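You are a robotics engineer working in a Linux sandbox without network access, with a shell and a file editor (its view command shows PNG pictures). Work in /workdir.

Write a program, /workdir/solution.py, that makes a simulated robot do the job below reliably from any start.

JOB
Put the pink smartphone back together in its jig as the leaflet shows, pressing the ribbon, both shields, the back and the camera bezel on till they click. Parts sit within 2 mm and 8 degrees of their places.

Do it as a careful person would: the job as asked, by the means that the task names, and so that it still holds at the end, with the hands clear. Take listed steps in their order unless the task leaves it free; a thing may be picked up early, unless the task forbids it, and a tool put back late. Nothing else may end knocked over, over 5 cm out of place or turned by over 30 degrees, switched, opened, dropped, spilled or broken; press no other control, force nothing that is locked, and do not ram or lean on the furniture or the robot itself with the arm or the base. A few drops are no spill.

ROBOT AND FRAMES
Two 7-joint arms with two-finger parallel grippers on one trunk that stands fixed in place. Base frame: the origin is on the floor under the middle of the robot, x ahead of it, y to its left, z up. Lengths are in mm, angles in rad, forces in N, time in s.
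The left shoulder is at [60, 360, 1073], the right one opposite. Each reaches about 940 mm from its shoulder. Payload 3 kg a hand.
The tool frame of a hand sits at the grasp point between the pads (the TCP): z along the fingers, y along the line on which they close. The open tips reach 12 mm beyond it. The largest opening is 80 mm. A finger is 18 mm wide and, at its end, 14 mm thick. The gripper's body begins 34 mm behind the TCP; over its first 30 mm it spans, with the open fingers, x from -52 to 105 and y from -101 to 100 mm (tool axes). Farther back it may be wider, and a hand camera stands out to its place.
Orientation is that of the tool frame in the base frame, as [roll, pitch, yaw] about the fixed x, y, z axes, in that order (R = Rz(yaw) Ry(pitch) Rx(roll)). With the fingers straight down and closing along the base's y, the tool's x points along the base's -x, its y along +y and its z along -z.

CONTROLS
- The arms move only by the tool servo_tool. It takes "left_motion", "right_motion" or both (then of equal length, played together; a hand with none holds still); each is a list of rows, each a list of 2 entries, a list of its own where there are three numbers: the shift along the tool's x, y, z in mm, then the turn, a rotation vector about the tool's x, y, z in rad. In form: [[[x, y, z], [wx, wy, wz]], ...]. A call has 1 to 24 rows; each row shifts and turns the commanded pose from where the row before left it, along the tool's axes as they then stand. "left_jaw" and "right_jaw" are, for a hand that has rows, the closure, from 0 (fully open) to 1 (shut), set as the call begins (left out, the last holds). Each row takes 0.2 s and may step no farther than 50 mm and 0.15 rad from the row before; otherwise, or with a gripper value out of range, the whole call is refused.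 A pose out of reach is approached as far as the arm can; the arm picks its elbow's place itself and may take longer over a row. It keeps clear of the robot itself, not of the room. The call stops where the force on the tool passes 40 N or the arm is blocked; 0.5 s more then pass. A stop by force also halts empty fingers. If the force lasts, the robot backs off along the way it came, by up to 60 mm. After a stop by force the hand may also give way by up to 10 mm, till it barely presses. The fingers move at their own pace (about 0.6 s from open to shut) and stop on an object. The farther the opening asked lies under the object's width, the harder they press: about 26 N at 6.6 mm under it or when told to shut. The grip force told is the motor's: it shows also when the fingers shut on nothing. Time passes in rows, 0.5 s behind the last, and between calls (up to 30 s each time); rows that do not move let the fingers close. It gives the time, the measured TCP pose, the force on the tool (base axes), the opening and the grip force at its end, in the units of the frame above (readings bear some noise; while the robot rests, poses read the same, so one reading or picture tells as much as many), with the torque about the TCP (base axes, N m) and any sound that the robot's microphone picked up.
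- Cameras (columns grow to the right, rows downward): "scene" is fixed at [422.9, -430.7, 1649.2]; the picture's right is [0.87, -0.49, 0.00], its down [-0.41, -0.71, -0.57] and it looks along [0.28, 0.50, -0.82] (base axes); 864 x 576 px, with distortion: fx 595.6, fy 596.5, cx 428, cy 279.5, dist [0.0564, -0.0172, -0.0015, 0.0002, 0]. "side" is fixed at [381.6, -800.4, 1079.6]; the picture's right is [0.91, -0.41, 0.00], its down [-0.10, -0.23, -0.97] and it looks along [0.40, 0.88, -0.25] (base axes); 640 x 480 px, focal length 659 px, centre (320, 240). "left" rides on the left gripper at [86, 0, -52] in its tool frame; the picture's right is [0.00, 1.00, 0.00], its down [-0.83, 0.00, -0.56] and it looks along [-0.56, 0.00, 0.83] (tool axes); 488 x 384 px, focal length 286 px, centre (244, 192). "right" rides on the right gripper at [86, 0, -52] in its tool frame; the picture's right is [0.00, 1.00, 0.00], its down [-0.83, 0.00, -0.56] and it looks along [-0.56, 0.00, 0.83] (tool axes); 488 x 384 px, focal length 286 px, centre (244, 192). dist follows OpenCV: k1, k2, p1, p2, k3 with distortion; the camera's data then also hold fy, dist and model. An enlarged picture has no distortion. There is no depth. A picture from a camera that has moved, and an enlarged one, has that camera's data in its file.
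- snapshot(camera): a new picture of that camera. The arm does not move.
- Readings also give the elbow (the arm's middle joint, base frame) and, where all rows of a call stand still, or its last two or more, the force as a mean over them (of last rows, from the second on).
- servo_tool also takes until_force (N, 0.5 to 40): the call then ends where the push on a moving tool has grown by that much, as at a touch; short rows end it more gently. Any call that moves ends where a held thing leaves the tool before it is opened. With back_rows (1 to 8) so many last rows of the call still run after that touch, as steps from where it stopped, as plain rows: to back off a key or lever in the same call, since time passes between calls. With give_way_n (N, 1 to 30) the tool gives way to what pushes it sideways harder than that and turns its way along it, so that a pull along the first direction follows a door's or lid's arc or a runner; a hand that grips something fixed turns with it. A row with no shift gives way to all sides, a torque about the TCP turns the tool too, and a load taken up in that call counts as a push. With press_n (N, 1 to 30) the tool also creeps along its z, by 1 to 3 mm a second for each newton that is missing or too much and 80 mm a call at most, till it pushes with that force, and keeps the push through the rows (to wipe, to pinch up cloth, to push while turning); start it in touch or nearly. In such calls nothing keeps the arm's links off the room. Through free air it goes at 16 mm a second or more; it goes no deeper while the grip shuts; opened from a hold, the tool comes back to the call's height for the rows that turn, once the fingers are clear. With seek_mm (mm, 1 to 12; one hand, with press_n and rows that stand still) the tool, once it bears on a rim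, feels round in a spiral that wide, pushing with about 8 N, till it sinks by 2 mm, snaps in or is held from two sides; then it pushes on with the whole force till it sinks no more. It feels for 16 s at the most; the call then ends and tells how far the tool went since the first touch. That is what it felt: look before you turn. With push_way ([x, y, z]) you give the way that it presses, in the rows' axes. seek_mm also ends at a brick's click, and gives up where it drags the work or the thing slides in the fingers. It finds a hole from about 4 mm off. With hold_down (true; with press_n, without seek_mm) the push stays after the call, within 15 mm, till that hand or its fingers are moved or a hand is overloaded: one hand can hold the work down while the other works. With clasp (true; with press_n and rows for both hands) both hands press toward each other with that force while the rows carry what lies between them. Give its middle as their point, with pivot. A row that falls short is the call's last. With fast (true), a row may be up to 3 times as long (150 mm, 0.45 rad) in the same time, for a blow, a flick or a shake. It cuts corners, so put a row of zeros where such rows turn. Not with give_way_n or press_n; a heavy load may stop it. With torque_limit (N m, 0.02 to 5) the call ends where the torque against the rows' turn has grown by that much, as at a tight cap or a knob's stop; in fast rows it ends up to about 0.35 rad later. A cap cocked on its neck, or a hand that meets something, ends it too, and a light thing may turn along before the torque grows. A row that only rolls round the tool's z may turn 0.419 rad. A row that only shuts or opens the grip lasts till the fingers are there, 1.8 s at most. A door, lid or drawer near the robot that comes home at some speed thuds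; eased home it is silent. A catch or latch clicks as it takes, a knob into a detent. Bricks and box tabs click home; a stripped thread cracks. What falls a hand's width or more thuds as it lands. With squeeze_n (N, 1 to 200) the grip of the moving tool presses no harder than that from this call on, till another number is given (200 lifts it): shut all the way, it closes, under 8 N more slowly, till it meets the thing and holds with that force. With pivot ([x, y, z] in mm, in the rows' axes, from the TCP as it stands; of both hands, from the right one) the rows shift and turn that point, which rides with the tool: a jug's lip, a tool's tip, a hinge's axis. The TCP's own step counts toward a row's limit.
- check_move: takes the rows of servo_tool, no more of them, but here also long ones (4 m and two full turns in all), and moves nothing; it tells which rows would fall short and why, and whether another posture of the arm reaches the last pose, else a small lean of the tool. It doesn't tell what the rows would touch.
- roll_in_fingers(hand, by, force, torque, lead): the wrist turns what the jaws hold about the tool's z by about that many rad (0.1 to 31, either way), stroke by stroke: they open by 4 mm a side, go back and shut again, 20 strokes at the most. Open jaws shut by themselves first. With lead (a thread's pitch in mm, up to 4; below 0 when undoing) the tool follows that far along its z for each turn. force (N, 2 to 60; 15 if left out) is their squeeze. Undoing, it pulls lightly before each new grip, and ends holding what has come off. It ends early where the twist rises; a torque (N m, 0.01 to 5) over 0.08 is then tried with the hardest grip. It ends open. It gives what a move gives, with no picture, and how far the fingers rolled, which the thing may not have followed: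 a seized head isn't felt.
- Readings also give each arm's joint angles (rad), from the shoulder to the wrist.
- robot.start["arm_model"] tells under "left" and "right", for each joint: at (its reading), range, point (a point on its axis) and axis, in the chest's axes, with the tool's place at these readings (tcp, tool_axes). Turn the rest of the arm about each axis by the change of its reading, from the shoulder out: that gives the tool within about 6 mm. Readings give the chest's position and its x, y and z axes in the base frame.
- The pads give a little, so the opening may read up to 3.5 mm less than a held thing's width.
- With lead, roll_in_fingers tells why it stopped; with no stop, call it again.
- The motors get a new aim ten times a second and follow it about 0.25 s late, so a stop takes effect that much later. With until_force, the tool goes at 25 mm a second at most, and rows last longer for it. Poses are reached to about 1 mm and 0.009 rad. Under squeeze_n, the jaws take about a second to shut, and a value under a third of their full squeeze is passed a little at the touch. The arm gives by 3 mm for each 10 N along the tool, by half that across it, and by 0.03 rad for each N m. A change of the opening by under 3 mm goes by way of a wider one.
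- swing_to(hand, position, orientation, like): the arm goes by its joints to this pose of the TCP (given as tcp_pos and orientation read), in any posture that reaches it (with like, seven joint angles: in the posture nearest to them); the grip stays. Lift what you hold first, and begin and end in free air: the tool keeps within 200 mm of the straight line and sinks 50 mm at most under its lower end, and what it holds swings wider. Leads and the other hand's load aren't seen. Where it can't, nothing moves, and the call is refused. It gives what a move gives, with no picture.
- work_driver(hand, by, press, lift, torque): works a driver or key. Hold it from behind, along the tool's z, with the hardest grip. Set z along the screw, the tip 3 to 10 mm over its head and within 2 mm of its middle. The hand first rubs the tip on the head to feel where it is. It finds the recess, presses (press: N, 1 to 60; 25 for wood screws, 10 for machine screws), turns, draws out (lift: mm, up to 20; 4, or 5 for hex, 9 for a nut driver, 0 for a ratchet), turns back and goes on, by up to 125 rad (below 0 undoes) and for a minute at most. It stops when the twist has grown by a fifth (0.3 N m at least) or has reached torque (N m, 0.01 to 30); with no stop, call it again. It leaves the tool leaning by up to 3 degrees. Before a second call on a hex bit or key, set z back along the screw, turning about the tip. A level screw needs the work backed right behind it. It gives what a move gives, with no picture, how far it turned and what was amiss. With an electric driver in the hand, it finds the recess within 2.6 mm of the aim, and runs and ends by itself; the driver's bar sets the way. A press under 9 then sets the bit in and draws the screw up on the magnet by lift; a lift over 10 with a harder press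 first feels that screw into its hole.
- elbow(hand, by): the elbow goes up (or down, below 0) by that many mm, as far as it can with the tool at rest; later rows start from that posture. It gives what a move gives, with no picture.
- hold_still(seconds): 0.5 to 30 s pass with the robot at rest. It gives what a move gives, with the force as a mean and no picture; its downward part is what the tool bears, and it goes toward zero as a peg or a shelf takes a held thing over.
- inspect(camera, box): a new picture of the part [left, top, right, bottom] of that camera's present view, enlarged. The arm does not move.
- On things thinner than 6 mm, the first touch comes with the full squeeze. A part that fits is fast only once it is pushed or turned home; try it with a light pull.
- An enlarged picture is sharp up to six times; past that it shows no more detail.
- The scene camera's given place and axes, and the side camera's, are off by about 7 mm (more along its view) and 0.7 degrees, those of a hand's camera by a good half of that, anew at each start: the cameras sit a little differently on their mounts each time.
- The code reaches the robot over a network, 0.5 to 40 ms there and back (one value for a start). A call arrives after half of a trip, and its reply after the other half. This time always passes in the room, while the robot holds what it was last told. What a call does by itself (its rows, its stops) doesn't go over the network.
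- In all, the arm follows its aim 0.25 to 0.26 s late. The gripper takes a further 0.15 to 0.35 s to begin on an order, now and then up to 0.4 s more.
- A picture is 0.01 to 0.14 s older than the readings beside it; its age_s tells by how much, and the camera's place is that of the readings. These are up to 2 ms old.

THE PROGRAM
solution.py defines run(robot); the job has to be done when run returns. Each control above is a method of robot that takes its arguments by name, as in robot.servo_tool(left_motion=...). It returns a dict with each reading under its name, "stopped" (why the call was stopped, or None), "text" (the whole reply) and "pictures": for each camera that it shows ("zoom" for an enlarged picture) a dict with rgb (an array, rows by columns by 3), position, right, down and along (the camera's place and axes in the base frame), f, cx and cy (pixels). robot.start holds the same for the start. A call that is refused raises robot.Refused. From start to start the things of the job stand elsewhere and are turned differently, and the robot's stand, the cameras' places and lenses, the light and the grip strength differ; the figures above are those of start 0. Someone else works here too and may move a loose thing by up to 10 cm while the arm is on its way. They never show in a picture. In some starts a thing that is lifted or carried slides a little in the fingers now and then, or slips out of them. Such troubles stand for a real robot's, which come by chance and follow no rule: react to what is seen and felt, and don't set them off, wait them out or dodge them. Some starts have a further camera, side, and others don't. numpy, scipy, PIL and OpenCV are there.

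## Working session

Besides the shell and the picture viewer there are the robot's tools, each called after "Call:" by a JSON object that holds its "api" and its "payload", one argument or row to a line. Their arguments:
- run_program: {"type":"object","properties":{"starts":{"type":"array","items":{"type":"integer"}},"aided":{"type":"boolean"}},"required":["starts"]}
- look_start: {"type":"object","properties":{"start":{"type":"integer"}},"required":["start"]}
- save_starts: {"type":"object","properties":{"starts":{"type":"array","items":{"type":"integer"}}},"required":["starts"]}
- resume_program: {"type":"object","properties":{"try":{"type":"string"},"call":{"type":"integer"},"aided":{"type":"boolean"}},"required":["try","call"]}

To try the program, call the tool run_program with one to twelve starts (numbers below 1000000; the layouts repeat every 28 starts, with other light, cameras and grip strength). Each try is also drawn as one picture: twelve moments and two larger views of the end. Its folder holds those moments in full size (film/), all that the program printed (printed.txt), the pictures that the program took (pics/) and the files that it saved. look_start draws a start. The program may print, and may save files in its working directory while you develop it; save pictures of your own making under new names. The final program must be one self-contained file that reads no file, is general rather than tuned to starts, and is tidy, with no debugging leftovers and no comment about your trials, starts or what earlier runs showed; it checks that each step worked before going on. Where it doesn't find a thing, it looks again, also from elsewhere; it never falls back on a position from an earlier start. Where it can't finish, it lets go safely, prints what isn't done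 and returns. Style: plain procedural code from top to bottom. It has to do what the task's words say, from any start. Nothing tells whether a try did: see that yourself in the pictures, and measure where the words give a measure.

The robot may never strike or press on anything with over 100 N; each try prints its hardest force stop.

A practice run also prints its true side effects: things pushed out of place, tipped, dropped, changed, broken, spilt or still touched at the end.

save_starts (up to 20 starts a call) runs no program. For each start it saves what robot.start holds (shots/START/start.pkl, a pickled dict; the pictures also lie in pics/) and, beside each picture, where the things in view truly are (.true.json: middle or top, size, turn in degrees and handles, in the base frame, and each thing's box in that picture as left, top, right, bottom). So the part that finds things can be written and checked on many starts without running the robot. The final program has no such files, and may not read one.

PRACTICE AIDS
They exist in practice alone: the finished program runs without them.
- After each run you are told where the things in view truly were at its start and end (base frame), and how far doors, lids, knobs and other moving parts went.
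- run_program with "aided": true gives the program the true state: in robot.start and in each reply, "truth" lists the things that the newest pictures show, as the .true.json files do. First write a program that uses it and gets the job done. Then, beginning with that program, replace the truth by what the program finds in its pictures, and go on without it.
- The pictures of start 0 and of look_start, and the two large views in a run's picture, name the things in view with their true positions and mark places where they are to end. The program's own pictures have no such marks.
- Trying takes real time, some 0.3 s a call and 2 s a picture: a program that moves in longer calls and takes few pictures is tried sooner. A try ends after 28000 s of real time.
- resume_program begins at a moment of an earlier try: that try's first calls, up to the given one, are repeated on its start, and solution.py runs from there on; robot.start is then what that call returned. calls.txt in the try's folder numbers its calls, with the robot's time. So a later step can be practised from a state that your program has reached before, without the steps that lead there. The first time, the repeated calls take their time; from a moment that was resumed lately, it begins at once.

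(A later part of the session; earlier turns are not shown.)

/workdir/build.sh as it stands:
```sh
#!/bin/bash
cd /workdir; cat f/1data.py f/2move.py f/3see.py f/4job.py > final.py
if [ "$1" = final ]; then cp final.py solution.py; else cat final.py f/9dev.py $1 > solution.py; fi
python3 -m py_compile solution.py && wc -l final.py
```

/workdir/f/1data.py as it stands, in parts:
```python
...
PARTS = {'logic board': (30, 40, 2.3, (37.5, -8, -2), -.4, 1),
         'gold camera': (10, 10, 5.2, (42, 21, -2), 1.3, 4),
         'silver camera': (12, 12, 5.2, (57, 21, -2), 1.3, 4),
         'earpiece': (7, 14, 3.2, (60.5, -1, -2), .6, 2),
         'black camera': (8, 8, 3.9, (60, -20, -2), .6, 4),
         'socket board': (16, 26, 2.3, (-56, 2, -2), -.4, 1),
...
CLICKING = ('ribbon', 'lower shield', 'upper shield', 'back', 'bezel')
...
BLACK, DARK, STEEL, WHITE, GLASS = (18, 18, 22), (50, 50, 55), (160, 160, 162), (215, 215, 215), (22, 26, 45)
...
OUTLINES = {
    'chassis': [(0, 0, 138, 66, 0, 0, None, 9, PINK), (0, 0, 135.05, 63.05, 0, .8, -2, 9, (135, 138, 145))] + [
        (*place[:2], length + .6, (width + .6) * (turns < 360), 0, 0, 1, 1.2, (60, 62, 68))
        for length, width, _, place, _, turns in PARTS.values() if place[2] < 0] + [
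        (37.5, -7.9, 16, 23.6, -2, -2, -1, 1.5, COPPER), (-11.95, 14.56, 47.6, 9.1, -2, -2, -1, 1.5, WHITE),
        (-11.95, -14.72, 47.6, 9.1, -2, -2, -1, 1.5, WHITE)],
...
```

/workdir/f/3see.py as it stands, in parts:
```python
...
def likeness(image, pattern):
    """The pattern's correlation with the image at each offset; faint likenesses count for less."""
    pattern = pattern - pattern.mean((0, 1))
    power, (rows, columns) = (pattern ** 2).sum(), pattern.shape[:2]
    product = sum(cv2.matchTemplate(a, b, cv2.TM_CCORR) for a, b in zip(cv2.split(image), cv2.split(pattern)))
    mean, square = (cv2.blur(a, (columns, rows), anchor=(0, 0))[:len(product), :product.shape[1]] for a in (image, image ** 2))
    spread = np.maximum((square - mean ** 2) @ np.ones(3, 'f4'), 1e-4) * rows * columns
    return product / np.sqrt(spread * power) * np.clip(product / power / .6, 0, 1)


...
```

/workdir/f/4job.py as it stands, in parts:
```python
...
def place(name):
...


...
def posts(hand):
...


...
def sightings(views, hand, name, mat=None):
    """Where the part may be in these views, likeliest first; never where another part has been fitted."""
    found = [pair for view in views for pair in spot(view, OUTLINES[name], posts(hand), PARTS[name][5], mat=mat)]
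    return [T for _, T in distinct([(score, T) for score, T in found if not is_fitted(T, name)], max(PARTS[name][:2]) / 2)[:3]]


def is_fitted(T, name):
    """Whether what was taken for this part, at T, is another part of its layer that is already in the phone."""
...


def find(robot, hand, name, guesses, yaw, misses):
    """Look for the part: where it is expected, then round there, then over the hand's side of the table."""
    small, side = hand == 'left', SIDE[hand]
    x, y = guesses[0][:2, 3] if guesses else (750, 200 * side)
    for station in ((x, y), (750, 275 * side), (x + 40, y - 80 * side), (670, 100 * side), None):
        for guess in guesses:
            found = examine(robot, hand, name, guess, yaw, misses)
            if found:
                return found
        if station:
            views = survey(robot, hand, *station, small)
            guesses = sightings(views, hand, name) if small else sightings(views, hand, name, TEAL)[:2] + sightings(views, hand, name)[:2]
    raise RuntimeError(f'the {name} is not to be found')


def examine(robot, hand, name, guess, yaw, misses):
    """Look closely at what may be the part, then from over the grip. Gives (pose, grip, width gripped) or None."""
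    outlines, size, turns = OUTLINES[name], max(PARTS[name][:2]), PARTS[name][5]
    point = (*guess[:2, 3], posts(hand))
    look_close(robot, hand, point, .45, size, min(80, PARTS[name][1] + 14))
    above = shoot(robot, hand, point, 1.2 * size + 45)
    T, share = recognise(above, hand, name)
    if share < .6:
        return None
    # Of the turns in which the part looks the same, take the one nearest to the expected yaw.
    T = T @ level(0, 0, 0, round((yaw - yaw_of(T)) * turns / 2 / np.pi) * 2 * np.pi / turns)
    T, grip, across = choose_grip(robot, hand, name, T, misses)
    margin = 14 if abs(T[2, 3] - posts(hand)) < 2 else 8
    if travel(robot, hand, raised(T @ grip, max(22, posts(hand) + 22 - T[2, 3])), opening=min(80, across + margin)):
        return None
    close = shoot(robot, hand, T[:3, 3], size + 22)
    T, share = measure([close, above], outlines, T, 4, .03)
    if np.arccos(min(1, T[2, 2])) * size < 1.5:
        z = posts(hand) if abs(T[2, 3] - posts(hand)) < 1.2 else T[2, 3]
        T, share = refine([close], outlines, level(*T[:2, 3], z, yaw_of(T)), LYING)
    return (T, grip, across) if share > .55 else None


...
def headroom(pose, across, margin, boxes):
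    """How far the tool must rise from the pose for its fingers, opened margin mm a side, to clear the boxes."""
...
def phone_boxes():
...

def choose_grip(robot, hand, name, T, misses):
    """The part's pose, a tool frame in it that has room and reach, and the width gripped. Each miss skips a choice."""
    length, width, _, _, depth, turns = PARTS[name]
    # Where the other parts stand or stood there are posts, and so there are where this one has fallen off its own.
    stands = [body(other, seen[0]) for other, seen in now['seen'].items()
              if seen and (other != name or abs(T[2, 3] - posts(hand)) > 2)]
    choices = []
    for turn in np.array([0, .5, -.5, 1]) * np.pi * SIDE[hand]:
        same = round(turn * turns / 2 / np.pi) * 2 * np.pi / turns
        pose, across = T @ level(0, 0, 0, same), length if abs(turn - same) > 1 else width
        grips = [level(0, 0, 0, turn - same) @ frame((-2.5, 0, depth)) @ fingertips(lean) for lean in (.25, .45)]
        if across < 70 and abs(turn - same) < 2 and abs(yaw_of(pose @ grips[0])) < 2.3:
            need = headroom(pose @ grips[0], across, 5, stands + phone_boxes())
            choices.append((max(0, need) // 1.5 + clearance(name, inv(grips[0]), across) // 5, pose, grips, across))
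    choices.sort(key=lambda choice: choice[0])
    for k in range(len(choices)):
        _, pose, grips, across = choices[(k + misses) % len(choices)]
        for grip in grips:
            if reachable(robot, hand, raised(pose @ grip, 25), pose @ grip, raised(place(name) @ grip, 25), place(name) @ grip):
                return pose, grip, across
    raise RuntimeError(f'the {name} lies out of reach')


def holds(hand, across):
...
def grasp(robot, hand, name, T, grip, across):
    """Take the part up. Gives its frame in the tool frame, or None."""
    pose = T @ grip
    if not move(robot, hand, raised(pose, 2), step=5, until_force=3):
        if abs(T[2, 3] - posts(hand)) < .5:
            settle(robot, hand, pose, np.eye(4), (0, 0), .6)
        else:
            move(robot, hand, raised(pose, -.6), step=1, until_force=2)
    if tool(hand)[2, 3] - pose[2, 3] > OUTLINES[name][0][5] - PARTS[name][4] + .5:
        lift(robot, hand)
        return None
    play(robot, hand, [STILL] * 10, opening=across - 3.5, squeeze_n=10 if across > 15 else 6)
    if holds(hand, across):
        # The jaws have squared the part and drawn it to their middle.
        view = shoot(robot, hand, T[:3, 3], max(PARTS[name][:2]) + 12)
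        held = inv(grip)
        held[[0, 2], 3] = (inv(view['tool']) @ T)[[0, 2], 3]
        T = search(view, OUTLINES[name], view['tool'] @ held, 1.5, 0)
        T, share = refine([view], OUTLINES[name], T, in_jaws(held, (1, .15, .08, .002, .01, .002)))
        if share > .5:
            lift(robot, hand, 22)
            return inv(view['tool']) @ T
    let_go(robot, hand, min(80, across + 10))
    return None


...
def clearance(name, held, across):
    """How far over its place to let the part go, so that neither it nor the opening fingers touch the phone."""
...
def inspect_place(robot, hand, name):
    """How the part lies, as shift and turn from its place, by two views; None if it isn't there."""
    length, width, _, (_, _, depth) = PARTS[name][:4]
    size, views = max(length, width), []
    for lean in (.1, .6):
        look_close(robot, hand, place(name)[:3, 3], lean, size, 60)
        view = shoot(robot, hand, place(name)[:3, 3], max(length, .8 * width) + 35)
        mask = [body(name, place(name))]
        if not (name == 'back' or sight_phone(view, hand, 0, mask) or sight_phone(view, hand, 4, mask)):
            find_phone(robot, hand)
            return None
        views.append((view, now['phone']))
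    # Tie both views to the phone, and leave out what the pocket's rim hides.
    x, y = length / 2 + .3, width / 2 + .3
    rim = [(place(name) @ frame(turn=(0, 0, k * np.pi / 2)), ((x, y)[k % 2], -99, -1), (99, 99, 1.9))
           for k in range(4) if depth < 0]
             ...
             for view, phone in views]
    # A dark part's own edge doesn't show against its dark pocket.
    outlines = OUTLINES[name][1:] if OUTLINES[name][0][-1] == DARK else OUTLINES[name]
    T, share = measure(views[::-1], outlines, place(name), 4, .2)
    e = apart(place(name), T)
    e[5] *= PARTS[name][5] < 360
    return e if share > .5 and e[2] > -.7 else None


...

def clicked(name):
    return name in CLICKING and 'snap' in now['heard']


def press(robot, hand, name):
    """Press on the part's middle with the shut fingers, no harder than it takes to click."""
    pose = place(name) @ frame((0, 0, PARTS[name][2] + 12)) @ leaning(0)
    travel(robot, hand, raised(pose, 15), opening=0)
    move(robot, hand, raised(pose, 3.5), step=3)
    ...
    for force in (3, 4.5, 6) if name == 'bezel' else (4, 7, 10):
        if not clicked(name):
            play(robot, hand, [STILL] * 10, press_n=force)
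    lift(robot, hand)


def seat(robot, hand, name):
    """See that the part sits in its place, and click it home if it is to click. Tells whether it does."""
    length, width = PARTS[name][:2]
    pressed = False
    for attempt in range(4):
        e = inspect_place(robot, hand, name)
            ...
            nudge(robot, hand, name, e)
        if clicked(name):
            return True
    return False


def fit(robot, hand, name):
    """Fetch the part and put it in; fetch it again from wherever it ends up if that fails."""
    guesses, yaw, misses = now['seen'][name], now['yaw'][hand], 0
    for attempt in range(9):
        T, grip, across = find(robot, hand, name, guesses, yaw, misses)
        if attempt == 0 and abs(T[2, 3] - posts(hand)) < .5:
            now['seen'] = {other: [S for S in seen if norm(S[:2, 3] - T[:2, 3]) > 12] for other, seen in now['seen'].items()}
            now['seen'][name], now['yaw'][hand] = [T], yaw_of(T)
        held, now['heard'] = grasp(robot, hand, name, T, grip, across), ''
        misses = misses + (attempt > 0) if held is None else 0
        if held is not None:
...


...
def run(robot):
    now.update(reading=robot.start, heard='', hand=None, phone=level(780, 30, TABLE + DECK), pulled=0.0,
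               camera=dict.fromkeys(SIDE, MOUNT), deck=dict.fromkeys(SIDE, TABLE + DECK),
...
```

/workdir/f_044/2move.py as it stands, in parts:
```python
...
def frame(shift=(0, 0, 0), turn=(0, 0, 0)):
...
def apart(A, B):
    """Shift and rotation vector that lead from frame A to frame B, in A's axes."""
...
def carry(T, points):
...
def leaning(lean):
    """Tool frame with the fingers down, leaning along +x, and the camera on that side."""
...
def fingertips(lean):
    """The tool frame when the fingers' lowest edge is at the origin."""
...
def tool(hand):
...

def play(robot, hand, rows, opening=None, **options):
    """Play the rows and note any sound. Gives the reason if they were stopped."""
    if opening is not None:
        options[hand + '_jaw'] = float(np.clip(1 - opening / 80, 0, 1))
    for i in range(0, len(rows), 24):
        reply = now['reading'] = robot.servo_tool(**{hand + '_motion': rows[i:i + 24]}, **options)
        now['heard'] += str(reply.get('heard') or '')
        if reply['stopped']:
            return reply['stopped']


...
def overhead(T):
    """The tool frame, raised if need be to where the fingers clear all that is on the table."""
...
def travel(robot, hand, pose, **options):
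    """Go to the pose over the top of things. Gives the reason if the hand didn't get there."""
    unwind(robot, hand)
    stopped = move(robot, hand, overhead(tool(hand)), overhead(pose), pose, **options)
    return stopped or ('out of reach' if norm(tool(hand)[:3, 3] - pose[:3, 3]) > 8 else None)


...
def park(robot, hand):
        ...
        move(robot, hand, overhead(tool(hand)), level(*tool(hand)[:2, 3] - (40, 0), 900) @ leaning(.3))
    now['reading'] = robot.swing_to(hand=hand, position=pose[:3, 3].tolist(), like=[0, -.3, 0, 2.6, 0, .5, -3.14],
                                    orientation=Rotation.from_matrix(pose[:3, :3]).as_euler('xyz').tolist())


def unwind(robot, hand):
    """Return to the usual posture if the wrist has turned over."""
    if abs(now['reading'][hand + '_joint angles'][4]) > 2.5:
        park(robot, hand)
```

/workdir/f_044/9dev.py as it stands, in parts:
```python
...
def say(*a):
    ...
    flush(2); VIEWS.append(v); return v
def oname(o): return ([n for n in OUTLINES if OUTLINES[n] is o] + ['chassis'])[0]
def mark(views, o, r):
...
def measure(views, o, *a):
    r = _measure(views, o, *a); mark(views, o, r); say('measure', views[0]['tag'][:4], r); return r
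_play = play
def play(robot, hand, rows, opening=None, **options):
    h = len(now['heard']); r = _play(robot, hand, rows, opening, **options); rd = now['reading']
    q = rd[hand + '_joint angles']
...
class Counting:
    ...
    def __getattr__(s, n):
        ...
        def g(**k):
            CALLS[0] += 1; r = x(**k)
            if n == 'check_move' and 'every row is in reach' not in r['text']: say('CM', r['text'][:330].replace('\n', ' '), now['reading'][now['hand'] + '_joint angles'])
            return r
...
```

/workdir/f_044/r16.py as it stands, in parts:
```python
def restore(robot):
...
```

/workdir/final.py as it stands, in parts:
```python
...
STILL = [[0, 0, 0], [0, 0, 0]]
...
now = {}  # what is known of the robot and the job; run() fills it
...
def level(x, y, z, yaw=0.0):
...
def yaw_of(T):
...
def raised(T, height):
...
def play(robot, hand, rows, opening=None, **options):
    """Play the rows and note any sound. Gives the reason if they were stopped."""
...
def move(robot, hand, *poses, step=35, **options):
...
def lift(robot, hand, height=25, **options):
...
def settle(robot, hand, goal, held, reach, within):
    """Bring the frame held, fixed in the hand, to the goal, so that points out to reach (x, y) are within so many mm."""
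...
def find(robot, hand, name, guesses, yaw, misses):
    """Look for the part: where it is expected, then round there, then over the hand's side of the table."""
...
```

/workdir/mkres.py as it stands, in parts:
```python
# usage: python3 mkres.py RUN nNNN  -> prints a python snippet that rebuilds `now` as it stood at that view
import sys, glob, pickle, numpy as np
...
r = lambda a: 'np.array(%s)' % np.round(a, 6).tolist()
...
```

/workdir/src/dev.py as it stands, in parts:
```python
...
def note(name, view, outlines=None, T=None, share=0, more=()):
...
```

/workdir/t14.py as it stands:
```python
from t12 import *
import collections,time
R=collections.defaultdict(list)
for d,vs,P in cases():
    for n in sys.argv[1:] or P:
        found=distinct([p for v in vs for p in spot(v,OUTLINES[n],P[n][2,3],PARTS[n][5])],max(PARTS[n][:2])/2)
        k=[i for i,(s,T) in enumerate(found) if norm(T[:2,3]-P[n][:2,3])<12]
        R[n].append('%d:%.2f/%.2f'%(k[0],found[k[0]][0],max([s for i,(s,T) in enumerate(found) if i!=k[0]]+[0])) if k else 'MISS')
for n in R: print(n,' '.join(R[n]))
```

View /workdir/v/a.png

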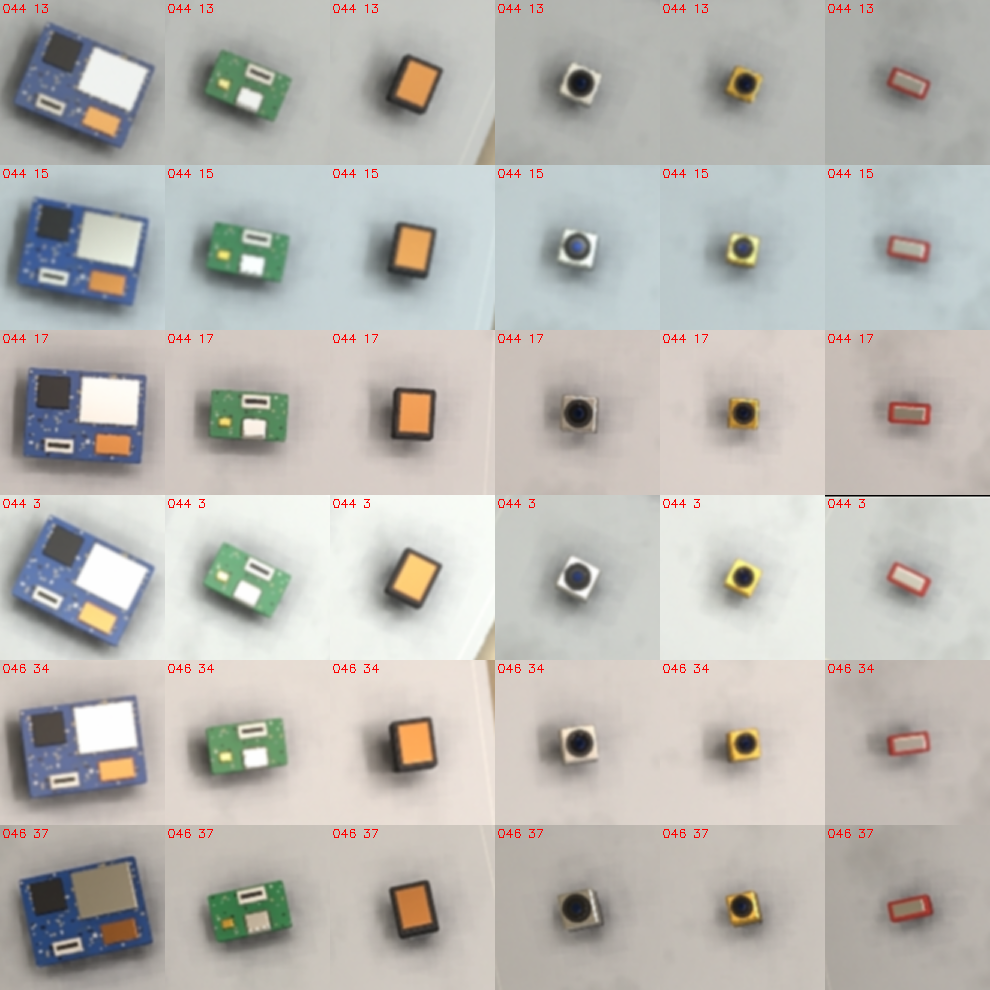

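```bash
cd /workdir && sed -i 's|np.clip(product / power / .6, 0, 1)|np.clip(product / power / .4, 0, 1)|' f/3see.py && ./build.sh && (OMP_NUM_THREADS=1 python3 t14.py "logic board" "silver camera" "coin motor" "gold camera" > o1.txt & OMP_NUM_THREADS=1 python3 t14.py "socket board" loudspeaker "black camera" earpiece > o2.txt; wait); cat o1.txt o2.txt
```

```text
956 final.py
logic board 0:0.75/0.36 0:0.81/0.00 0:0.82/0.30 0:0.88/0.43 0:0.79/0.00 0:0.84/0.00 0:0.60/0.00 0:0.74/0.32 0:0.72/0.36 0:0.72/0.00 0:0.75/0.32 0:0.71/0.00 0:0.70/0.00 0:0.75/0.36 0:0.67/0.00 0:0.84/0.00 0:0.83/0.00 0:0.71/0.00 0:0.71/0.00 0:0.55/0.30 0:0.84/0.34 0:0.85/0.00 0:0.83/0.30 0:0.68/0.00 0:0.79/0.33 0:0.68/0.33 0:0.81/0.35 0:0.79/0.00
silver camera 1:0.91/0.91 0:0.93/0.91 0:0.90/0.86 0:0.95/0.94 1:0.87/0.88 1:0.84/0.85 1:0.82/0.88 2:0.65/0.90 1:0.91/0.93 1:0.85/0.89 1:0.87/0.89 1:0.87/0.90 1:0.84/0.90 0:0.93/0.93 1:0.74/0.91 1:0.92/0.93 1:0.84/0.85 1:0.85/0.88 1:0.84/0.90 1:0.82/0.87 1:0.92/0.94 0:0.90/0.77 0:0.93/0.76 0:0.87/0.87 1:0.89/0.90 1:0.79/0.90 1:0.83/0.87 0:0.91/0.89
coin motor 0:0.89/0.37 0:0.81/0.54 0:0.87/0.44 0:0.91/0.63 0:0.81/0.38 0:0.79/0.38 0:0.81/0.36 0:0.86/0.39 0:0.88/0.59 0:0.86/0.36 0:0.80/0.35 0:0.89/0.39 0:0.82/0.31 0:0.91/0.59 0:0.85/0.51 0:0.89/0.42 0:0.79/0.39 0:0.85/0.36 0:0.85/0.31 0:0.75/0.54 0:0.91/0.42 0:0.91/0.44 0:0.90/0.47 0:0.77/0.52 0:0.90/0.46 0:0.84/0.35 0:0.82/0.37 0:0.77/0.43
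gold camera 0:0.88/0.79 0:0.87/0.76 0:0.79/0.72 0:0.93/0.82 0:0.82/0.73 0:0.83/0.71 0:0.82/0.72 1:0.66/0.72 0:0.87/0.82 0:0.88/0.76 0:0.85/0.74 0:0.86/0.77 0:0.86/0.73 0:0.89/0.82 1:0.76/0.79 0:0.89/0.78 0:0.83/0.71 0:0.87/0.76 0:0.86/0.74 0:0.76/0.75 0:0.89/0.76 0:0.82/0.78 0:0.81/0.81 0:0.81/0.78 0:0.84/0.80 0:0.82/0.77 0:0.86/0.74 0:0.85/0.72
socket board 0:0.79/0.00 0:0.83/0.00 0:0.86/0.31 0:0.86/0.34 0:0.71/0.00 0:0.79/0.00 0:0.61/0.00 0:0.71/0.00 0:0.60/0.00 0:0.77/0.00 0:0.74/0.00 0:0.74/0.00 0:0.74/0.00 0:0.78/0.00 0:0.45/0.00 0:0.79/0.00 0:0.78/0.00 0:0.77/0.00 0:0.58/0.00 0:0.61/0.00 0:0.88/0.31 0:0.84/0.00 0:0.83/0.00 0:0.65/0.00 0:0.80/0.00 0:0.66/0.00 0:0.73/0.00 0:0.78/0.00
loudspeaker 0:0.78/0.64 0:0.80/0.69 0:0.90/0.64 0:0.86/0.64 0:0.78/0.66 0:0.84/0.62 0:0.73/0.60 0:0.75/0.67 0:0.66/0.63 0:0.76/0.67 0:0.81/0.65 0:0.82/0.61 0:0.82/0.69 0:0.79/0.65 0:0.62/0.58 0:0.85/0.64 0:0.83/0.62 0:0.76/0.67 0:0.75/0.68 0:0.68/0.63 0:0.87/0.65 0:0.86/0.64 0:0.85/0.64 1:0.64/0.68 0:0.81/0.64 0:0.77/0.65 0:0.70/0.65 0:0.74/0.68
black camera 0:0.94/0.92 1:0.88/0.92 2:0.82/0.90 0:0.97/0.93 0:0.90/0.90 1:0.87/0.88 1:0.87/0.89 0:0.90/0.74 0:0.94/0.93 0:0.90/0.88 0:0.92/0.90 0:0.94/0.91 0:0.92/0.88 0:0.96/0.93 0:0.92/0.85 0:0.97/0.91 1:0.87/0.88 0:0.89/0.88 0:0.92/0.88 1:0.82/0.90 0:0.96/0.92 1:0.84/0.90 2:0.79/0.93 1:0.84/0.92 0:0.92/0.91 0:0.92/0.83 1:0.88/0.88 1:0.87/0.92
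earpiece 0:0.88/0.39 0:0.86/0.42 0:0.84/0.43 0:0.88/0.41 0:0.84/0.00 0:0.84/0.00 0:0.84/0.00 0:0.85/0.00 0:0.88/0.34 0:0.87/0.32 0:0.86/0.00 0:0.87/0.31 0:0.82/0.00 0:0.85/0.35 0:0.79/0.00 0:0.90/0.33 0:0.82/0.00 0:0.87/0.00 0:0.87/0.00 0:0.77/0.30 0:0.89/0.40 0:0.90/0.34 0:0.82/0.35 0:0.80/0.32 0:0.83/0.48 0:0.85/0.31 0:0.84/0.00 0:0.78/0.40
```

```bash
cd /workdir && for p in ribbon "lower shield" "upper shield" back bezel; do echo "$p:"; for d in runs/046*; do awk -v p="== $p" 'index($0,"== "){on=index($0,p)>0} on && /! snap/' $d/log.txt | sed -E 's/.*<[0-9.]+ [-0-9.]+ ([0-9.]+) .*F \(\S+ \S+ (\S+)\) ?(.*)/\1(\2|\3)/' | tr '\n' ' '; done; echo; done; grep -c "travel out of reach" runs/044*/log.txt runs/046*/log.txt | grep -v ":0"; grep -h "travel out of reach" runs/044*/log.txt runs/046_start{1,2,34,35,4,5}*/log.txt | cut -c1-170 | head -20
```

```text
ribbon:
774.7(0.10|) 774.6(0.30|) 774.6(0.20|) 774.6(0.80|) 775.6(-0.60|) 774.7(0.00|) 774.7(0.30|) 774.7(-0.30|) 774.5(0.70|) 775.3(0.70|) 
lower shield:
774.7(0.50|) 774.6(0.20|) 775.1(0.20|) 775.0(-0.60|) 774.6(-0.20|) 775.4(0.20|) 774.9(0.00|) 774.9(0.00|) 774.7(0.20|) 774.8(1.50|) 
upper shield:
775.3(0.30|) 775.2(1.20|) 774.8(-0.60|) 775.1(-0.30|) 775.3(-0.80|) 774.6(1.20|) 774.7(0.80|) 775.1(-0.60|) 774.9(-0.30|) 775.1(-1.00|) 
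back:
775.9(3.60|4) 776.1(2.70|4) 776.1(4.20|4) 775.8(3.20|4) 776.0(2.70|4) 775.8(8.60|7) 776.1(4.20|4) 776.0(3.50|4) 776.6(0.30|) 776.0(4.80|4) 
bezel:
777.7(0.30|) 777.8(0.20|) 777.7(0.80|) 777.8(1.00|) 778.1(0.10|) 777.8(1.70|) 777.8(1.10|) 778.2(-0.60|) 778.2(-0.60|) 777.8(1.00|) 
runs/046_start11/log.txt:1
runs/046_start37/log.txt:24
 591 c388 ... travel out of reach <960.7 1.4 819.6 y0.0 t25.8> <888.6 -42.8 877.2 y0.1 t28.2> (0.43 1.38 -0.13 0.49 -0.10 0.83 -2.66)
```

```bash
cd /workdir && SZ=488x384 python3 mont.py a 3 runs/046_start17/n11[89]*.jpg runs/046_start17/n12[04]*.jpg runs/046_start17/n1{29,31}*.jpg; python3 stats.py 046
```

```text
logic board   n12 rel z 4.0(3.1..4.5) F>15:0 share 0.86/0.90  med [ 0.15 -0.04  0.06  0.1   0.1  -0.05] mad [0.1  0.17 0.01 0.3  0.15 0.23] 
      046_start24 F 8.9 at [-0.3  -0.09  3.62 -0.2 ] -> [ 0.18 -1.26  1.01 -2.8   0.3  -0.4 ] 0.96
gold camera   n12 rel z 2.8(2.3..3.4) F>15:4 share 0.80/0.86  med [ 0.06  0.28  0.11  3.25 -0.15 -0.95] mad [0.1  0.18 0.04 4.57 0.52 1.8 ] 
silver camera n12 rel z 2.8(2.4..3.0) F>15:1 share 0.78/0.85  med [ 0.16  0.11  0.13  1.4  -0.25 -0.65] mad [0.16 0.08 0.02 0.9  0.38 1.13] 
earpiece      n12 rel z 3.3(2.7..6.4) F>15:3 share 0.67/0.80  med [-0.04  0.07  0.19 -0.25  1.05  0.3 ] mad [0.34 0.15 0.16 0.9  2.33 0.38] 
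      046_start37 F 15.6 at [ 0.13  0.15  2.9  -0.1 ] -> [ 0.23 -0.18  0.64 -1.2  -1.3   2.1 ] 1.0
      046_start53 F 4.8 at [-0.03 -0.17  4.6   0.  ] -> [ 0.9  -1.17  1.73 -9.5  -9.7   9.1 ] 0.96
black camera  n9 rel z 3.2(2.8..3.6) F>15:8 share 0.88/1.00  med [ 0.31 -0.02  0.06 -0.3  -0.9   0.  ] mad [0.21 0.21 0.04 0.45 1.95 0.  ] 
socket board  n9 rel z 4.0(3.7..4.9) F>15:0 share 0.84/0.89  med [0.06 0.15 0.14 0.2  0.3  0.  ] mad [0.32 0.14 0.09 0.3  0.45 0.3 ] 
      046_start11 F 12.5 at [-0.11 -0.19  4.24  0.3 ] -> [-0.1  -0.31  0.73 -1.    7.2   0.5 ] 0.87
      046_start34 F 8.8 at [ 0.06 -0.33  4.24 -0.  ] -> [-0.36  0.24  0.52  0.2   4.7  -0.  ] 0.93
      046_start48 F 9.0 at [-0.2   0.1   4.88  0.1 ] -> [-0.31  0.18  0.56  0.7   5.5  -0.2 ] 0.89
      046_start50 F 8.0 at [ 0.21 -0.05  3.95  0.2 ] -> [-0.25  0.22  0.62  0.9   5.5  -0.2 ] 0.89
loudspeaker   n10 rel z 2.9(2.4..3.5) F>15:0 share 0.86/0.89  med [-0.01 -0.02  0.22  0.45  0.75  0.05] mad [0.34 0.12 0.04 0.45 0.38 0.52] 
      046_start53 F 7.7 at [ 0.22  0.09  3.   -0.1 ] -> [-0.21 -1.04  0.19  0.9   0.9  -0.8 ] 0.86
coin motor    n10 rel z 2.9(2.5..3.4) F>15:1 share 0.74/0.94  med [ 0.14 -0.03 -0.07 -0.6   0.15  0.  ] mad [0.14 0.26 0.02 0.38 0.23 0.  ] 
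battery       n10 rel z 3.2(2.6..3.6) F>15:0 share 0.88/0.93  med [-0.01  0.07  0.14 -0.25 -0.2   0.1 ] mad [0.29 0.25 0.06 0.23 0.07 0.15] 
ribbon        n10 rel z 2.1(1.8..2.6) F>15:3 share 0.92/0.97  med [ 0.15  0.04  1.16 -1.55  0.2   0.  ] mad [0.18 0.24 0.07 0.83 0.15 0.15]          
upper shield  n9 rel z 3.7(3.0..4.3) F>15:0 share 0.99/1.00  med [ 0.11  0.01  1.46  0.1   0.   -0.1 ] mad [0.09 0.04 0.05 0.15 0.   0.  ]          
back          n8 rel z 2.4(1.8..3.0) F>15:0 share 0.94/0.98  med [ 0.07 -0.3   0.54  0.65  0.05 -0.1 ] mad [0.17 0.17 0.17 0.23 0.23 0.08] 4 4 4 4 4 7 4 4  4
      046_start53 F 10.5 at [ 0.28 -0.28  2.95  0.1 ] -> [-0.47 -0.67  0.28  0.8   0.2  -0.1 ] 0.99
bezel         n10 rel z 2.6(1.7..2.9) F>15:0 share 0.90/1.00  med [ 0.    0.08  1.12  0.25 -0.15 -0.15] mad [0.2  0.07 0.13 1.05 0.23 0.15]          
lower shield  n9 rel z 2.6(2.2..2.9) F>15:0 share 0.83/0.90  med [ 0.21 -0.11  1.55  0.5   0.   -0.3 ] mad [0.11 0.12 0.27 0.15 0.15 0.3 ]          
```

View /workdir/v/a.png

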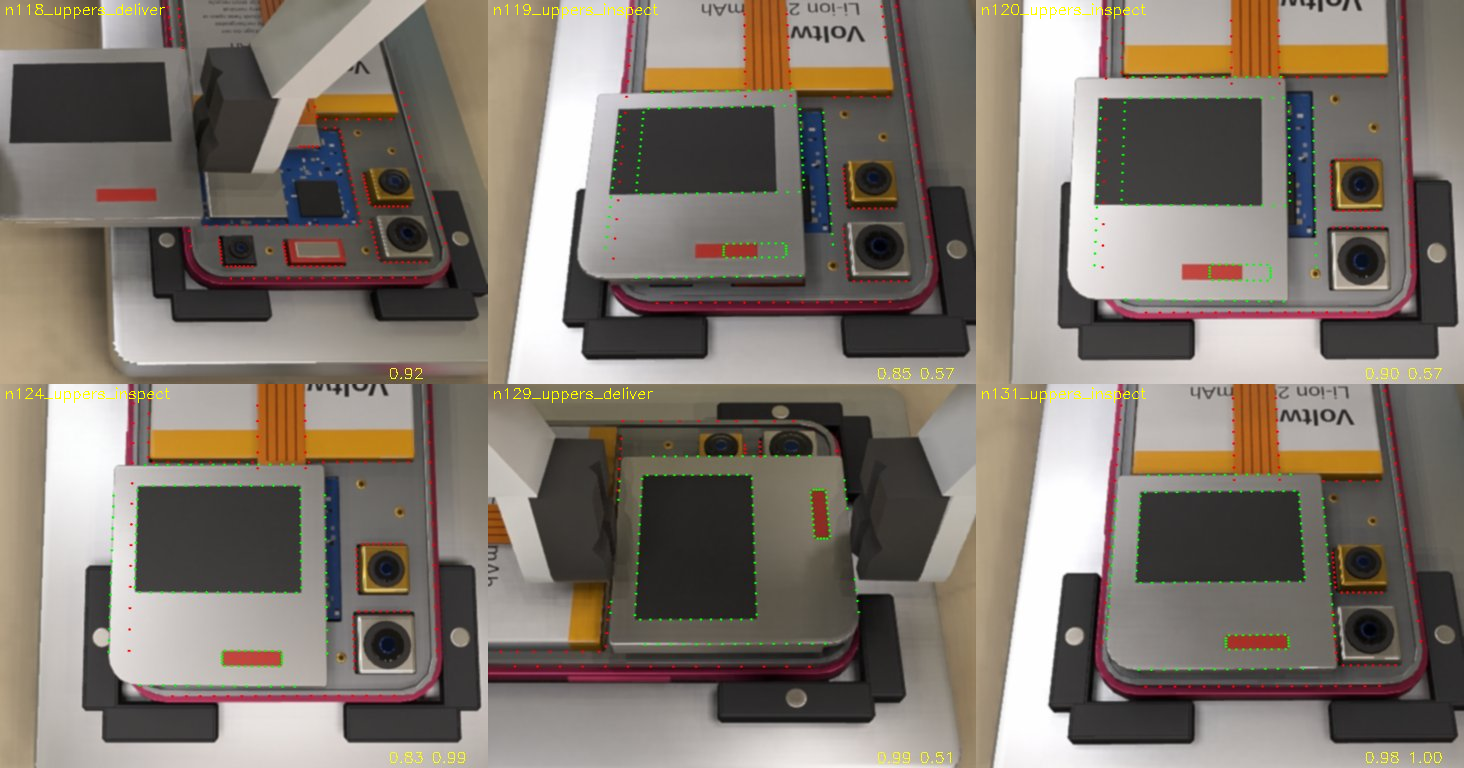

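```bash
cd /workdir && cp f/r16.py f/x4.py && cat >> f/x4.py <<'E'
def run(robot):
    restore(robot); h = 'left'; now['fitted'] = ['logic board']
    gf = lambda: '%.1f/%.0f' % (now['reading'][h + '_grip_width'], now['reading'][h + '_grasp_force'])
    G = level(741, 267, 753)
    T0, _, _ = find(robot, h, 'gold camera', [G], 0, 0)
    for name, off in (('black camera', (0, -58)), ('coin motor', (-56, 0))):
        T, grip, across = find(robot, h, name, [T0 @ level(*off, 0)], yaw_of(T0), 0)
        pose = T @ grip
        move(robot, h, raised(pose, 2), step=5, until_force=3); settle(robot, h, pose, np.eye(4), (0, 0), .6)
        for op, sq in [(0, 5), (0, 7), (across - 1.6, 6), (across - 2.5, 5), (across - 3.5, 6), (across - 3.5, 4)]:
            out = []
            for k in range(4):
                play(robot, h, [STILL] * 10, opening=op, squeeze_n=sq); a = gf()
                play(robot, h, [STILL] * 4); out.append(a + '>' + gf())
                play(robot, h, [STILL] * 4, opening=across + (14 if k % 2 else 12.3))
            print(name[:5], op, sq, *out)
        lift(robot, h)
E
./build.sh f/x4.py
```

```text
956 final.py
```

Call:
{"api": "resume_program", "payload": {
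  "try": "044_start16",
  "call": 79
}}

```text
start 16: the program ran to its end; ended at 499 s after 167 calls; force stops 0; side effects: pr jig was pushed out of place; picture: runs/047_start16/film.png
truly, at the start (base frame, mm): blue logic board middle [804.0, 318.0, 754.0], turned -91.0 degrees; green socket board middle [803.0, 254.0, 754.0], turned -91.0 degrees; loudspeaker module middle [802.0, 200.0, 755.0], turned -91.0 degrees; large silver camera middle [742.0, 325.0, 756.0], turned -91.0 degrees; gold wide camera middle [741.0, 267.0, 756.0], turned -91.0 degrees; small black camera middle [740.0, 209.0, 755.0], turned -91.0 degrees; red earpiece middle [686.0, 326.0, 755.0], turned -91.0 degrees; coin motor middle [685.0, 268.0, 755.0], turned -91.0 degrees; silver flat battery middle [854.0, -214.0, 755.0], turned -113.0 degrees; orange ribbon strip middle [811.0, -279.0, 753.0], turned -113.0 degrees; steel upper shield middle [767.0, -178.0, 755.0], turned -113.0 degrees; black lower shield middle [704.0, -220.0, 755.0], turned -113.0 degrees; pink back shell middle [747.0, -343.0, 756.0], turned -113.0 degrees; camera bezel middle [684.0, 210.0, 754.0], turned -91.0 degrees; white sorting board middle [741.0, 267.0, 746.0], turned -91.0 degrees; teal sorting board middle [770.0, -264.0, 748.0], turned -113.0 degrees
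truly, at the end (base frame, mm): blue logic board middle [679.0, 21.0, 758.0], turned -90.0 degrees; green socket board middle [803.0, 254.0, 754.0], turned -91.0 degrees; loudspeaker module middle [802.0, 200.0, 755.0], turned -91.0 degrees; large silver camera middle [742.0, 325.0, 756.0], turned -91.0 degrees; gold wide camera middle [741.0, 267.0, 756.0], turned -91.0 degrees; coin motor middle [685.0, 268.0, 755.0], turned -92.0 degrees; silver flat battery middle [854.0, -214.0, 755.0], turned -113.0 degrees; orange ribbon strip middle [811.0, -279.0, 753.0], turned -113.0 degrees; steel upper shield middle [767.0, -178.0, 755.0], turned -113.0 degrees; black lower shield middle [704.0, -220.0, 755.0], turned -113.0 degrees; pink back shell middle [747.0, -343.0, 756.0], turned -113.0 degrees; camera bezel middle [684.0, 210.0, 754.0], turned -91.0 degrees; white sorting board middle [741.0, 267.0, 746.0], turned -91.0 degrees; pink phone chassis middle [641.0, 29.0, 757.0], turned -90.0 degrees; aluminium phone jig middle [641.0, 29.0, 749.0], turned -90.0 degrees; teal sorting board middle [770.0, -264.0, 748.0], turned -113.0 degrees
black 0 5 7.2/13>7.4/6 7.0/22>7.0/22 6.7/36>6.7/37 7.7/8>7.7/8
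black 0 7 7.6/10>7.6/10 7.5/10>7.5/10 6.7/31>6.7/31 6.8/32>6.8/32
black 6.4 6 6.9/16>6.9/16 7.4/6>7.4/6 6.7/44>6.7/44 7.7/5>7.7/5
black 5.5 5 7.6/6>7.6/6 7.0/21>7.0/21 7.5/6>7.5/7 6.8/36>6.8/36
black 4.5 6 7.0/17>7.0/17 6.8/35>6.8/35 7.0/18>7.0/17 6.7/32>6.7/31
black 4.5 4 6.9/17>6.9/17 7.5/6>7.5/6 6.9/20>6.9/20 6.9/30>6.9/30
coin  0 5 8.5/22>8.5/21 9.3/4>9.3/3 8.7/8>8.7/8 9.2/6>9.2/6
coin  0 7 8.7/9>8.7/10 9.1/8>9.1/8 8.9/9>8.9/10 8.5/22>8.5/22
coin  8.4 6 22.1/0>9.5/9 9.2/4>9.2/5 22.4/0>8.7/24 8.7/17>8.7/17
coin  7.5 5 8.8/8>8.8/8 9.2/5>9.2/5 9.2/11>9.3/5 8.5/21>8.5/21
coin  6.5 6 8.7/14>8.7/14 9.2/8>9.2/8 9.5/6>9.5/6 8.4/31>8.4/31
coin  6.5 4 9.3/6>9.3/6 8.9/6>8.9/5 9.2/6>9.2/6 9.1/4>9.1/4
```

```bash
cd /workdir && cat > ed.py <<'E'
def edit(p,pairs):
    s=open(p).read()
    for a,b in pairs:
        assert s.count(a)==1,(a,s.count(a)); s=s.replace(a,b)
    open(p,'w').write(s)
E
python3 - <<'E'
from ed import edit
edit('f/2move.py',[
('''def play(robot, hand, rows, opening=None, **options):
    """Play the rows and note any sound. Gives the reason if they were stopped."""
''','''def note(reply):
    """Keep a reply's readings, and count the catches that it heard take (a snap) and give (a pop)."""
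    now['reading'] = reply
    for sound in ('snap', 'pop'):
        now[sound + 's'] += str(reply.get('heard')).count(sound)
    return reply['stopped']


def play(robot, hand, rows, opening=None, **options):
    """Play the rows. Gives the reason if they were stopped."""
'''),
('''        reply = now['reading'] = robot.servo_tool(**{hand + '_motion': rows[i:i + 24]}, **options)
        now['heard'] += str(reply.get('heard') or '')
        if reply['stopped']:
            return reply['stopped']
''','''        stopped = note(robot.servo_tool(**{hand + '_motion': rows[i:i + 24]}, **options))
        if stopped:
            return stopped
'''),
('''    unwind(robot, hand)
    stopped = move(robot, hand, overhead(tool(hand)), overhead(pose), pose, **options)
    return stopped or ('out of reach' if norm(tool(hand)[:3, 3] - pose[:3, 3]) > 8 else None)
''','''    for attempt in range(2):
        unwind(robot, hand, anyway=attempt > 0)
        stopped = move(robot, hand, overhead(tool(hand)), overhead(pose), pose, **options)
        if stopped or max(abs(apart(tool(hand), pose)) / (8, 8, 8, .1, .1, .1)) < 1:
            return stopped
    return 'out of reach'
'''),
('''    now['reading'] = robot.swing_to(hand=hand, position=pose[:3, 3].tolist(), like=[0, -.3, 0, 2.6, 0, .5, -3.14],
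                                    orientation=Rotation.from_matrix(pose[:3, :3]).as_euler('xyz').tolist())
''','''    note(robot.swing_to(hand=hand, position=pose[:3, 3].tolist(), like=[0, -.3, 0, 2.6, 0, .5, -3.14],
                        orientation=Rotation.from_matrix(pose[:3, :3]).as_euler('xyz').tolist()))
'''),
('''def unwind(robot, hand):
    """Return to the usual posture if the wrist has turned over."""
    if abs(now['reading'][hand + '_joint angles'][4]) > 2.5:
''','''def unwind(robot, hand, anyway=False):
    """Return to the usual posture if the wrist has turned over or wound itself up."""
    angles = now['reading'][hand + '_joint angles']
    if anyway or abs(angles[4]) > 2.5 or angles[6] > 1.5:
''')])
edit('f/4job.py',[
("if not is_fitted(T, name)], max(PARTS[name][:2]) / 2)[:3]]","if not is_fitted(T, name)], max(PARTS[name][:2]) / 2)]"),
("((x, y), (750, 275 * side), (x + 40, y - 80 * side), (670, 100 * side), None)","((x, y), (790, 350 * side), (700, 230 * side), (x + 40, y - 80 * side), (670, 100 * side), None)"),
('''    return (T, grip, across) if share > .55 else None
''','''    # An empty pocket can pass for a dark part, but for one that lies inside the chassis.
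    x, y, z = carry(inv(now['phone']), T[:3, 3])
    return (T, grip, across) if share > .55 and not (abs(x) < 69 and abs(y) < 33 and z < -3) else None
'''),
('''              if seen and (other != name or abs(T[2, 3] - posts(hand)) > 2)]
''','''              if seen and (norm(seen[0][:2, 3] - T[:2, 3]) > 12 or abs(T[2, 3] - posts(hand)) > 2)]
'''),
('''        pose, across = T @ level(0, 0, 0, same), length if abs(turn - same) > 1 else width
        grips = [level(0, 0, 0, turn - same) @ frame((-2.5, 0, depth)) @ fingertips(lean) for lean in (.25, .45)]
        if across < 70 and abs(turn - same) < 2 and abs(yaw_of(pose @ grips[0])) < 2.3:
            need = headroom(pose @ grips[0], across, 5, stands + phone_boxes())
            choices.append((max(0, need) // 1.5 + clearance(name, inv(grips[0]), across) // 5, pose, grips, across))
''','''        pose, askew = T @ level(0, 0, 0, same), turn - same
        along, across = (width, length) if abs(askew) > 1 else (length, width)
        if across > 70 or abs(askew) > 2 or abs(yaw_of(pose)) > 2.8 or abs(yaw_of(pose) + askew) > 2.3:
            continue
        for shift in (0, -15, 15) if along > 42 else (0,):
            grips = [level(0, 0, 0, askew) @ frame((shift - 2.5, 0, depth)) @ fingertips(lean) for lean in (.25, .45)]
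            need = headroom(pose @ grips[0], across, 5, stands + phone_boxes())
            cost = max(0, need) // 1.5 + clearance(name, inv(grips[0]), across) // 5 + abs(shift) / 30
            choices.append((cost, pose, grips, across))
'''),
('''    play(robot, hand, [STILL] * 10, opening=across - 3.5, squeeze_n=10 if across > 15 else 6)
''','''    for _ in range(2):
        if not holds(hand, across):
            play(robot, hand, [STILL] * 9, opening=across - 3.5, squeeze_n=10 if across > 15 else 6)
'''),
('''    # A dark part's own edge doesn't show against its dark pocket.
    outlines = OUTLINES[name][1:] if OUTLINES[name][0][-1] == DARK else OUTLINES[name]
    T, share = measure(views[::-1], outlines, place(name), 4, .2)
    e = apart(place(name), T)
    e[5] *= PARTS[name][5] < 360
    return e if share > .5 and e[2] > -.7 else None
''','''    # A dark part's own edge doesn't show against its dark pocket, so the rest must fit the better.
    outlines, least = (OUTLINES[name][1:], .7) if OUTLINES[name][0][-1] == DARK else (OUTLINES[name], .53)
    T, share = measure(views[::-1], outlines, place(name), min(3 + size / 6, 12), .2)
    e = apart(place(name), T)
    e[5] *= any(outline[3] for outline in outlines)  # circles show no turn
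    return e if share > least and e[2] > -.6 else None
'''),
('''def clicked(name):
    return name in CLICKING and 'snap' in now['heard']


''',''),
('''    pose = place(name) @ frame((0, 0, PARTS[name][2] + 12)) @ leaning(0)
''','''    pose, snaps = place(name) @ frame((0, 0, PARTS[name][2] + 12)) @ leaning(0), now['snaps']
'''),
("        if not clicked(name):\n","        if now['snaps'] == snaps:\n"),
('''def seat(robot, hand, name):
    """See that the part sits in its place, and click it home if it is to click. Tells whether it does."""
    length, width = PARTS[name][:2]
    pressed = False
''','''def secure(robot, hand):
    """If a part has popped off again, press those that lie open till it is back on."""
    laid = [name for name in CLICKING if name in now['fitted']]
    for name in 2 * (laid[laid.index('back'):] if 'back' in laid else laid[::-1]):
        if now['snaps'] - now['pops'] < len(laid):
            press(robot, hand, name)


def seat(robot, hand, name):
    """See that the part sits in its place, and click it home if it is to click. Tells whether it does."""
    length, width = PARTS[name][:2]
    pressed, snaps = False, now['snaps']
'''),
("        if clicked(name):\n","        if name in CLICKING and now['snaps'] > snaps:\n"),
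('''            now['seen'][name], now['yaw'][hand] = [T], yaw_of(T)
        held, now['heard'] = grasp(robot, hand, name, T, grip, across), ''
''','''            now['seen'][name] = [T]
            if PARTS[name][5] == 1:
                now['yaw'][hand] = yaw_of(T)
        held = grasp(robot, hand, name, T, grip, across)
'''),
('''        fit(robot, hand, name)
    if 'pop' in now['heard']:
        now['heard'] = ''
        press(robot, hand, 'back')
''','''        fit(robot, hand, name)
        secure(robot, hand)
    if now['snaps'] - now['pops'] < len(CLICKING):
        raise RuntimeError('a part has popped off and will not click home')
'''),
("heard='', hand=None","snaps=0, pops=0, hand=None")])
edit('f/9dev.py',[
("h = len(now['heard']); r = _play(robot, hand, rows, opening, **options); rd = now['reading']","h = len(HEARD[0]); r = _play(robot, hand, rows, opening, **options); rd = now['reading']; now['heard'] = HEARD[0]"),
("_play = play\n","HEARD = ['']\n_note = note\ndef note(reply):\n    HEARD[0] += str(reply.get('heard') or ''); return _note(reply)\n_play = play\n"),
("def oname(o): return ([n for n in OUTLINES if OUTLINES[n] is o] + ['chassis'])[0]","def oname(o): return ([n for n in OUTLINES if OUTLINES[n] is o or OUTLINES[n][1:] == o] + ['chassis'])[0]"),
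("            if n == 'check_move' and","            if n in ('check_move', 'inspect') and r.get('heard'): say('HEARD IN', n, r['heard']); EVENTS.append('heard in ' + n)\n            if n == 'check_move' and")])
s=open('mkres.py').read().replace("heard=''","snaps={sum(n in ('ribbon','lower shield','upper shield','back','bezel') for n in st['fitted'])}, pops=0"); open('mkres.py','w').write(s)
E
./build.sh; sed -n '/^def run/,$p' f/4job.py
```

```text
981 final.py
def run(robot):
    now.update(reading=robot.start, snaps=0, pops=0, hand=None, phone=level(780, 30, TABLE + DECK), pulled=0.0,
               camera=dict.fromkeys(SIDE, MOUNT), deck=dict.fromkeys(SIDE, TABLE + DECK),
               gaps={hand: [] for hand in SIDE}, yaw=dict.fromkeys(SIDE, 0), seen={}, fitted=[])
    for step in (lambda: assemble(robot), lambda: push_jig_back(robot, use(robot, nearer())), lambda: use(robot, None)):
        try:
            step()
        except (RuntimeError, robot.Refused) as trouble:
            print('Stopped:', trouble)
    missing = [name for name in PARTS if name not in now['fitted']]
    print('Not fitted: ' + ', '.join(missing) if missing else 'The phone is together.')
```

```bash
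cd /workdir && python3 - <<'E'
import glob,re,collections,numpy as np
R=collections.defaultdict(list); B=collections.defaultdict(list)
for f in glob.glob('runs/04[46]*/log.txt'):
    L=open(f).read().split('\n')
    for i,l in enumerate(L):
        if ' == ' in l: p=l.split('== ')[1]
        if 'sight_phone' in l and 'sight_held' in L[i-1]: R[p].append(float(l.split()[-1]))
        if 'sight_phone' in l and ' grasp ' in L[i-1]: B[p].append(float(l.split()[-1]))
for p in R: print(p.ljust(14),len(R[p]),np.sort(R[p])[:6],np.median(R[p]),'beside',np.sort(B[p])[:3])
E
```

```text
logic board    65 [0.94 0.97 0.97 0.97 0.98 0.98] 1.0 beside [0.99 1.   1.  ]
gold camera    61 [0.87 0.87 0.88 0.88 0.88 0.89] 0.95 beside [1. 1. 1.]
silver camera  59 [0.57 0.58 0.6  0.62 0.63 0.64] 0.72 beside [0.94 0.96 0.99]
earpiece       62 [0.57 0.58 0.61 0.63 0.66 0.67] 0.835 beside [0.95 0.96 0.96]
black camera   60 [0.67 0.68 0.7  0.71 0.73 0.74] 0.795 beside [0.93 0.93 0.94]
socket board   59 [0.87 0.88 0.88 0.88 0.88 0.88] 0.9 beside [0.97 0.99 1.  ]
loudspeaker    53 [0.91 0.91 0.93 0.93 0.93 0.93] 0.97 beside [0.99 1.   1.  ]
coin motor     54 [0.91 0.91 0.91 0.92 0.92 0.92] 0.96 beside [0.93 0.97 0.99]
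battery        48 [0.83 0.85 0.86 0.92 0.96 0.96] 1.0 beside [0.87 0.87 0.89]
ribbon         59 [0.84 0.88 0.89 0.9  0.91 0.92] 0.99 beside [0.78 0.78 0.79]
lower shield   61 [0.45 0.74 0.77 0.8  0.81 0.82] 0.98 beside [0.58 0.77 0.81]
upper shield   47 [0.51 0.67 0.67 0.67 0.67 0.68] 0.91 beside [0.67 0.71 0.73]
back           43 [0. 0. 0. 0. 0. 0.] 0.0 beside [0.65 0.76 0.76]
bezel          46 [0.63 0.67 0.68 0.71 0.72 0.73] 0.93 beside [0.67 0.68 0.69]
```

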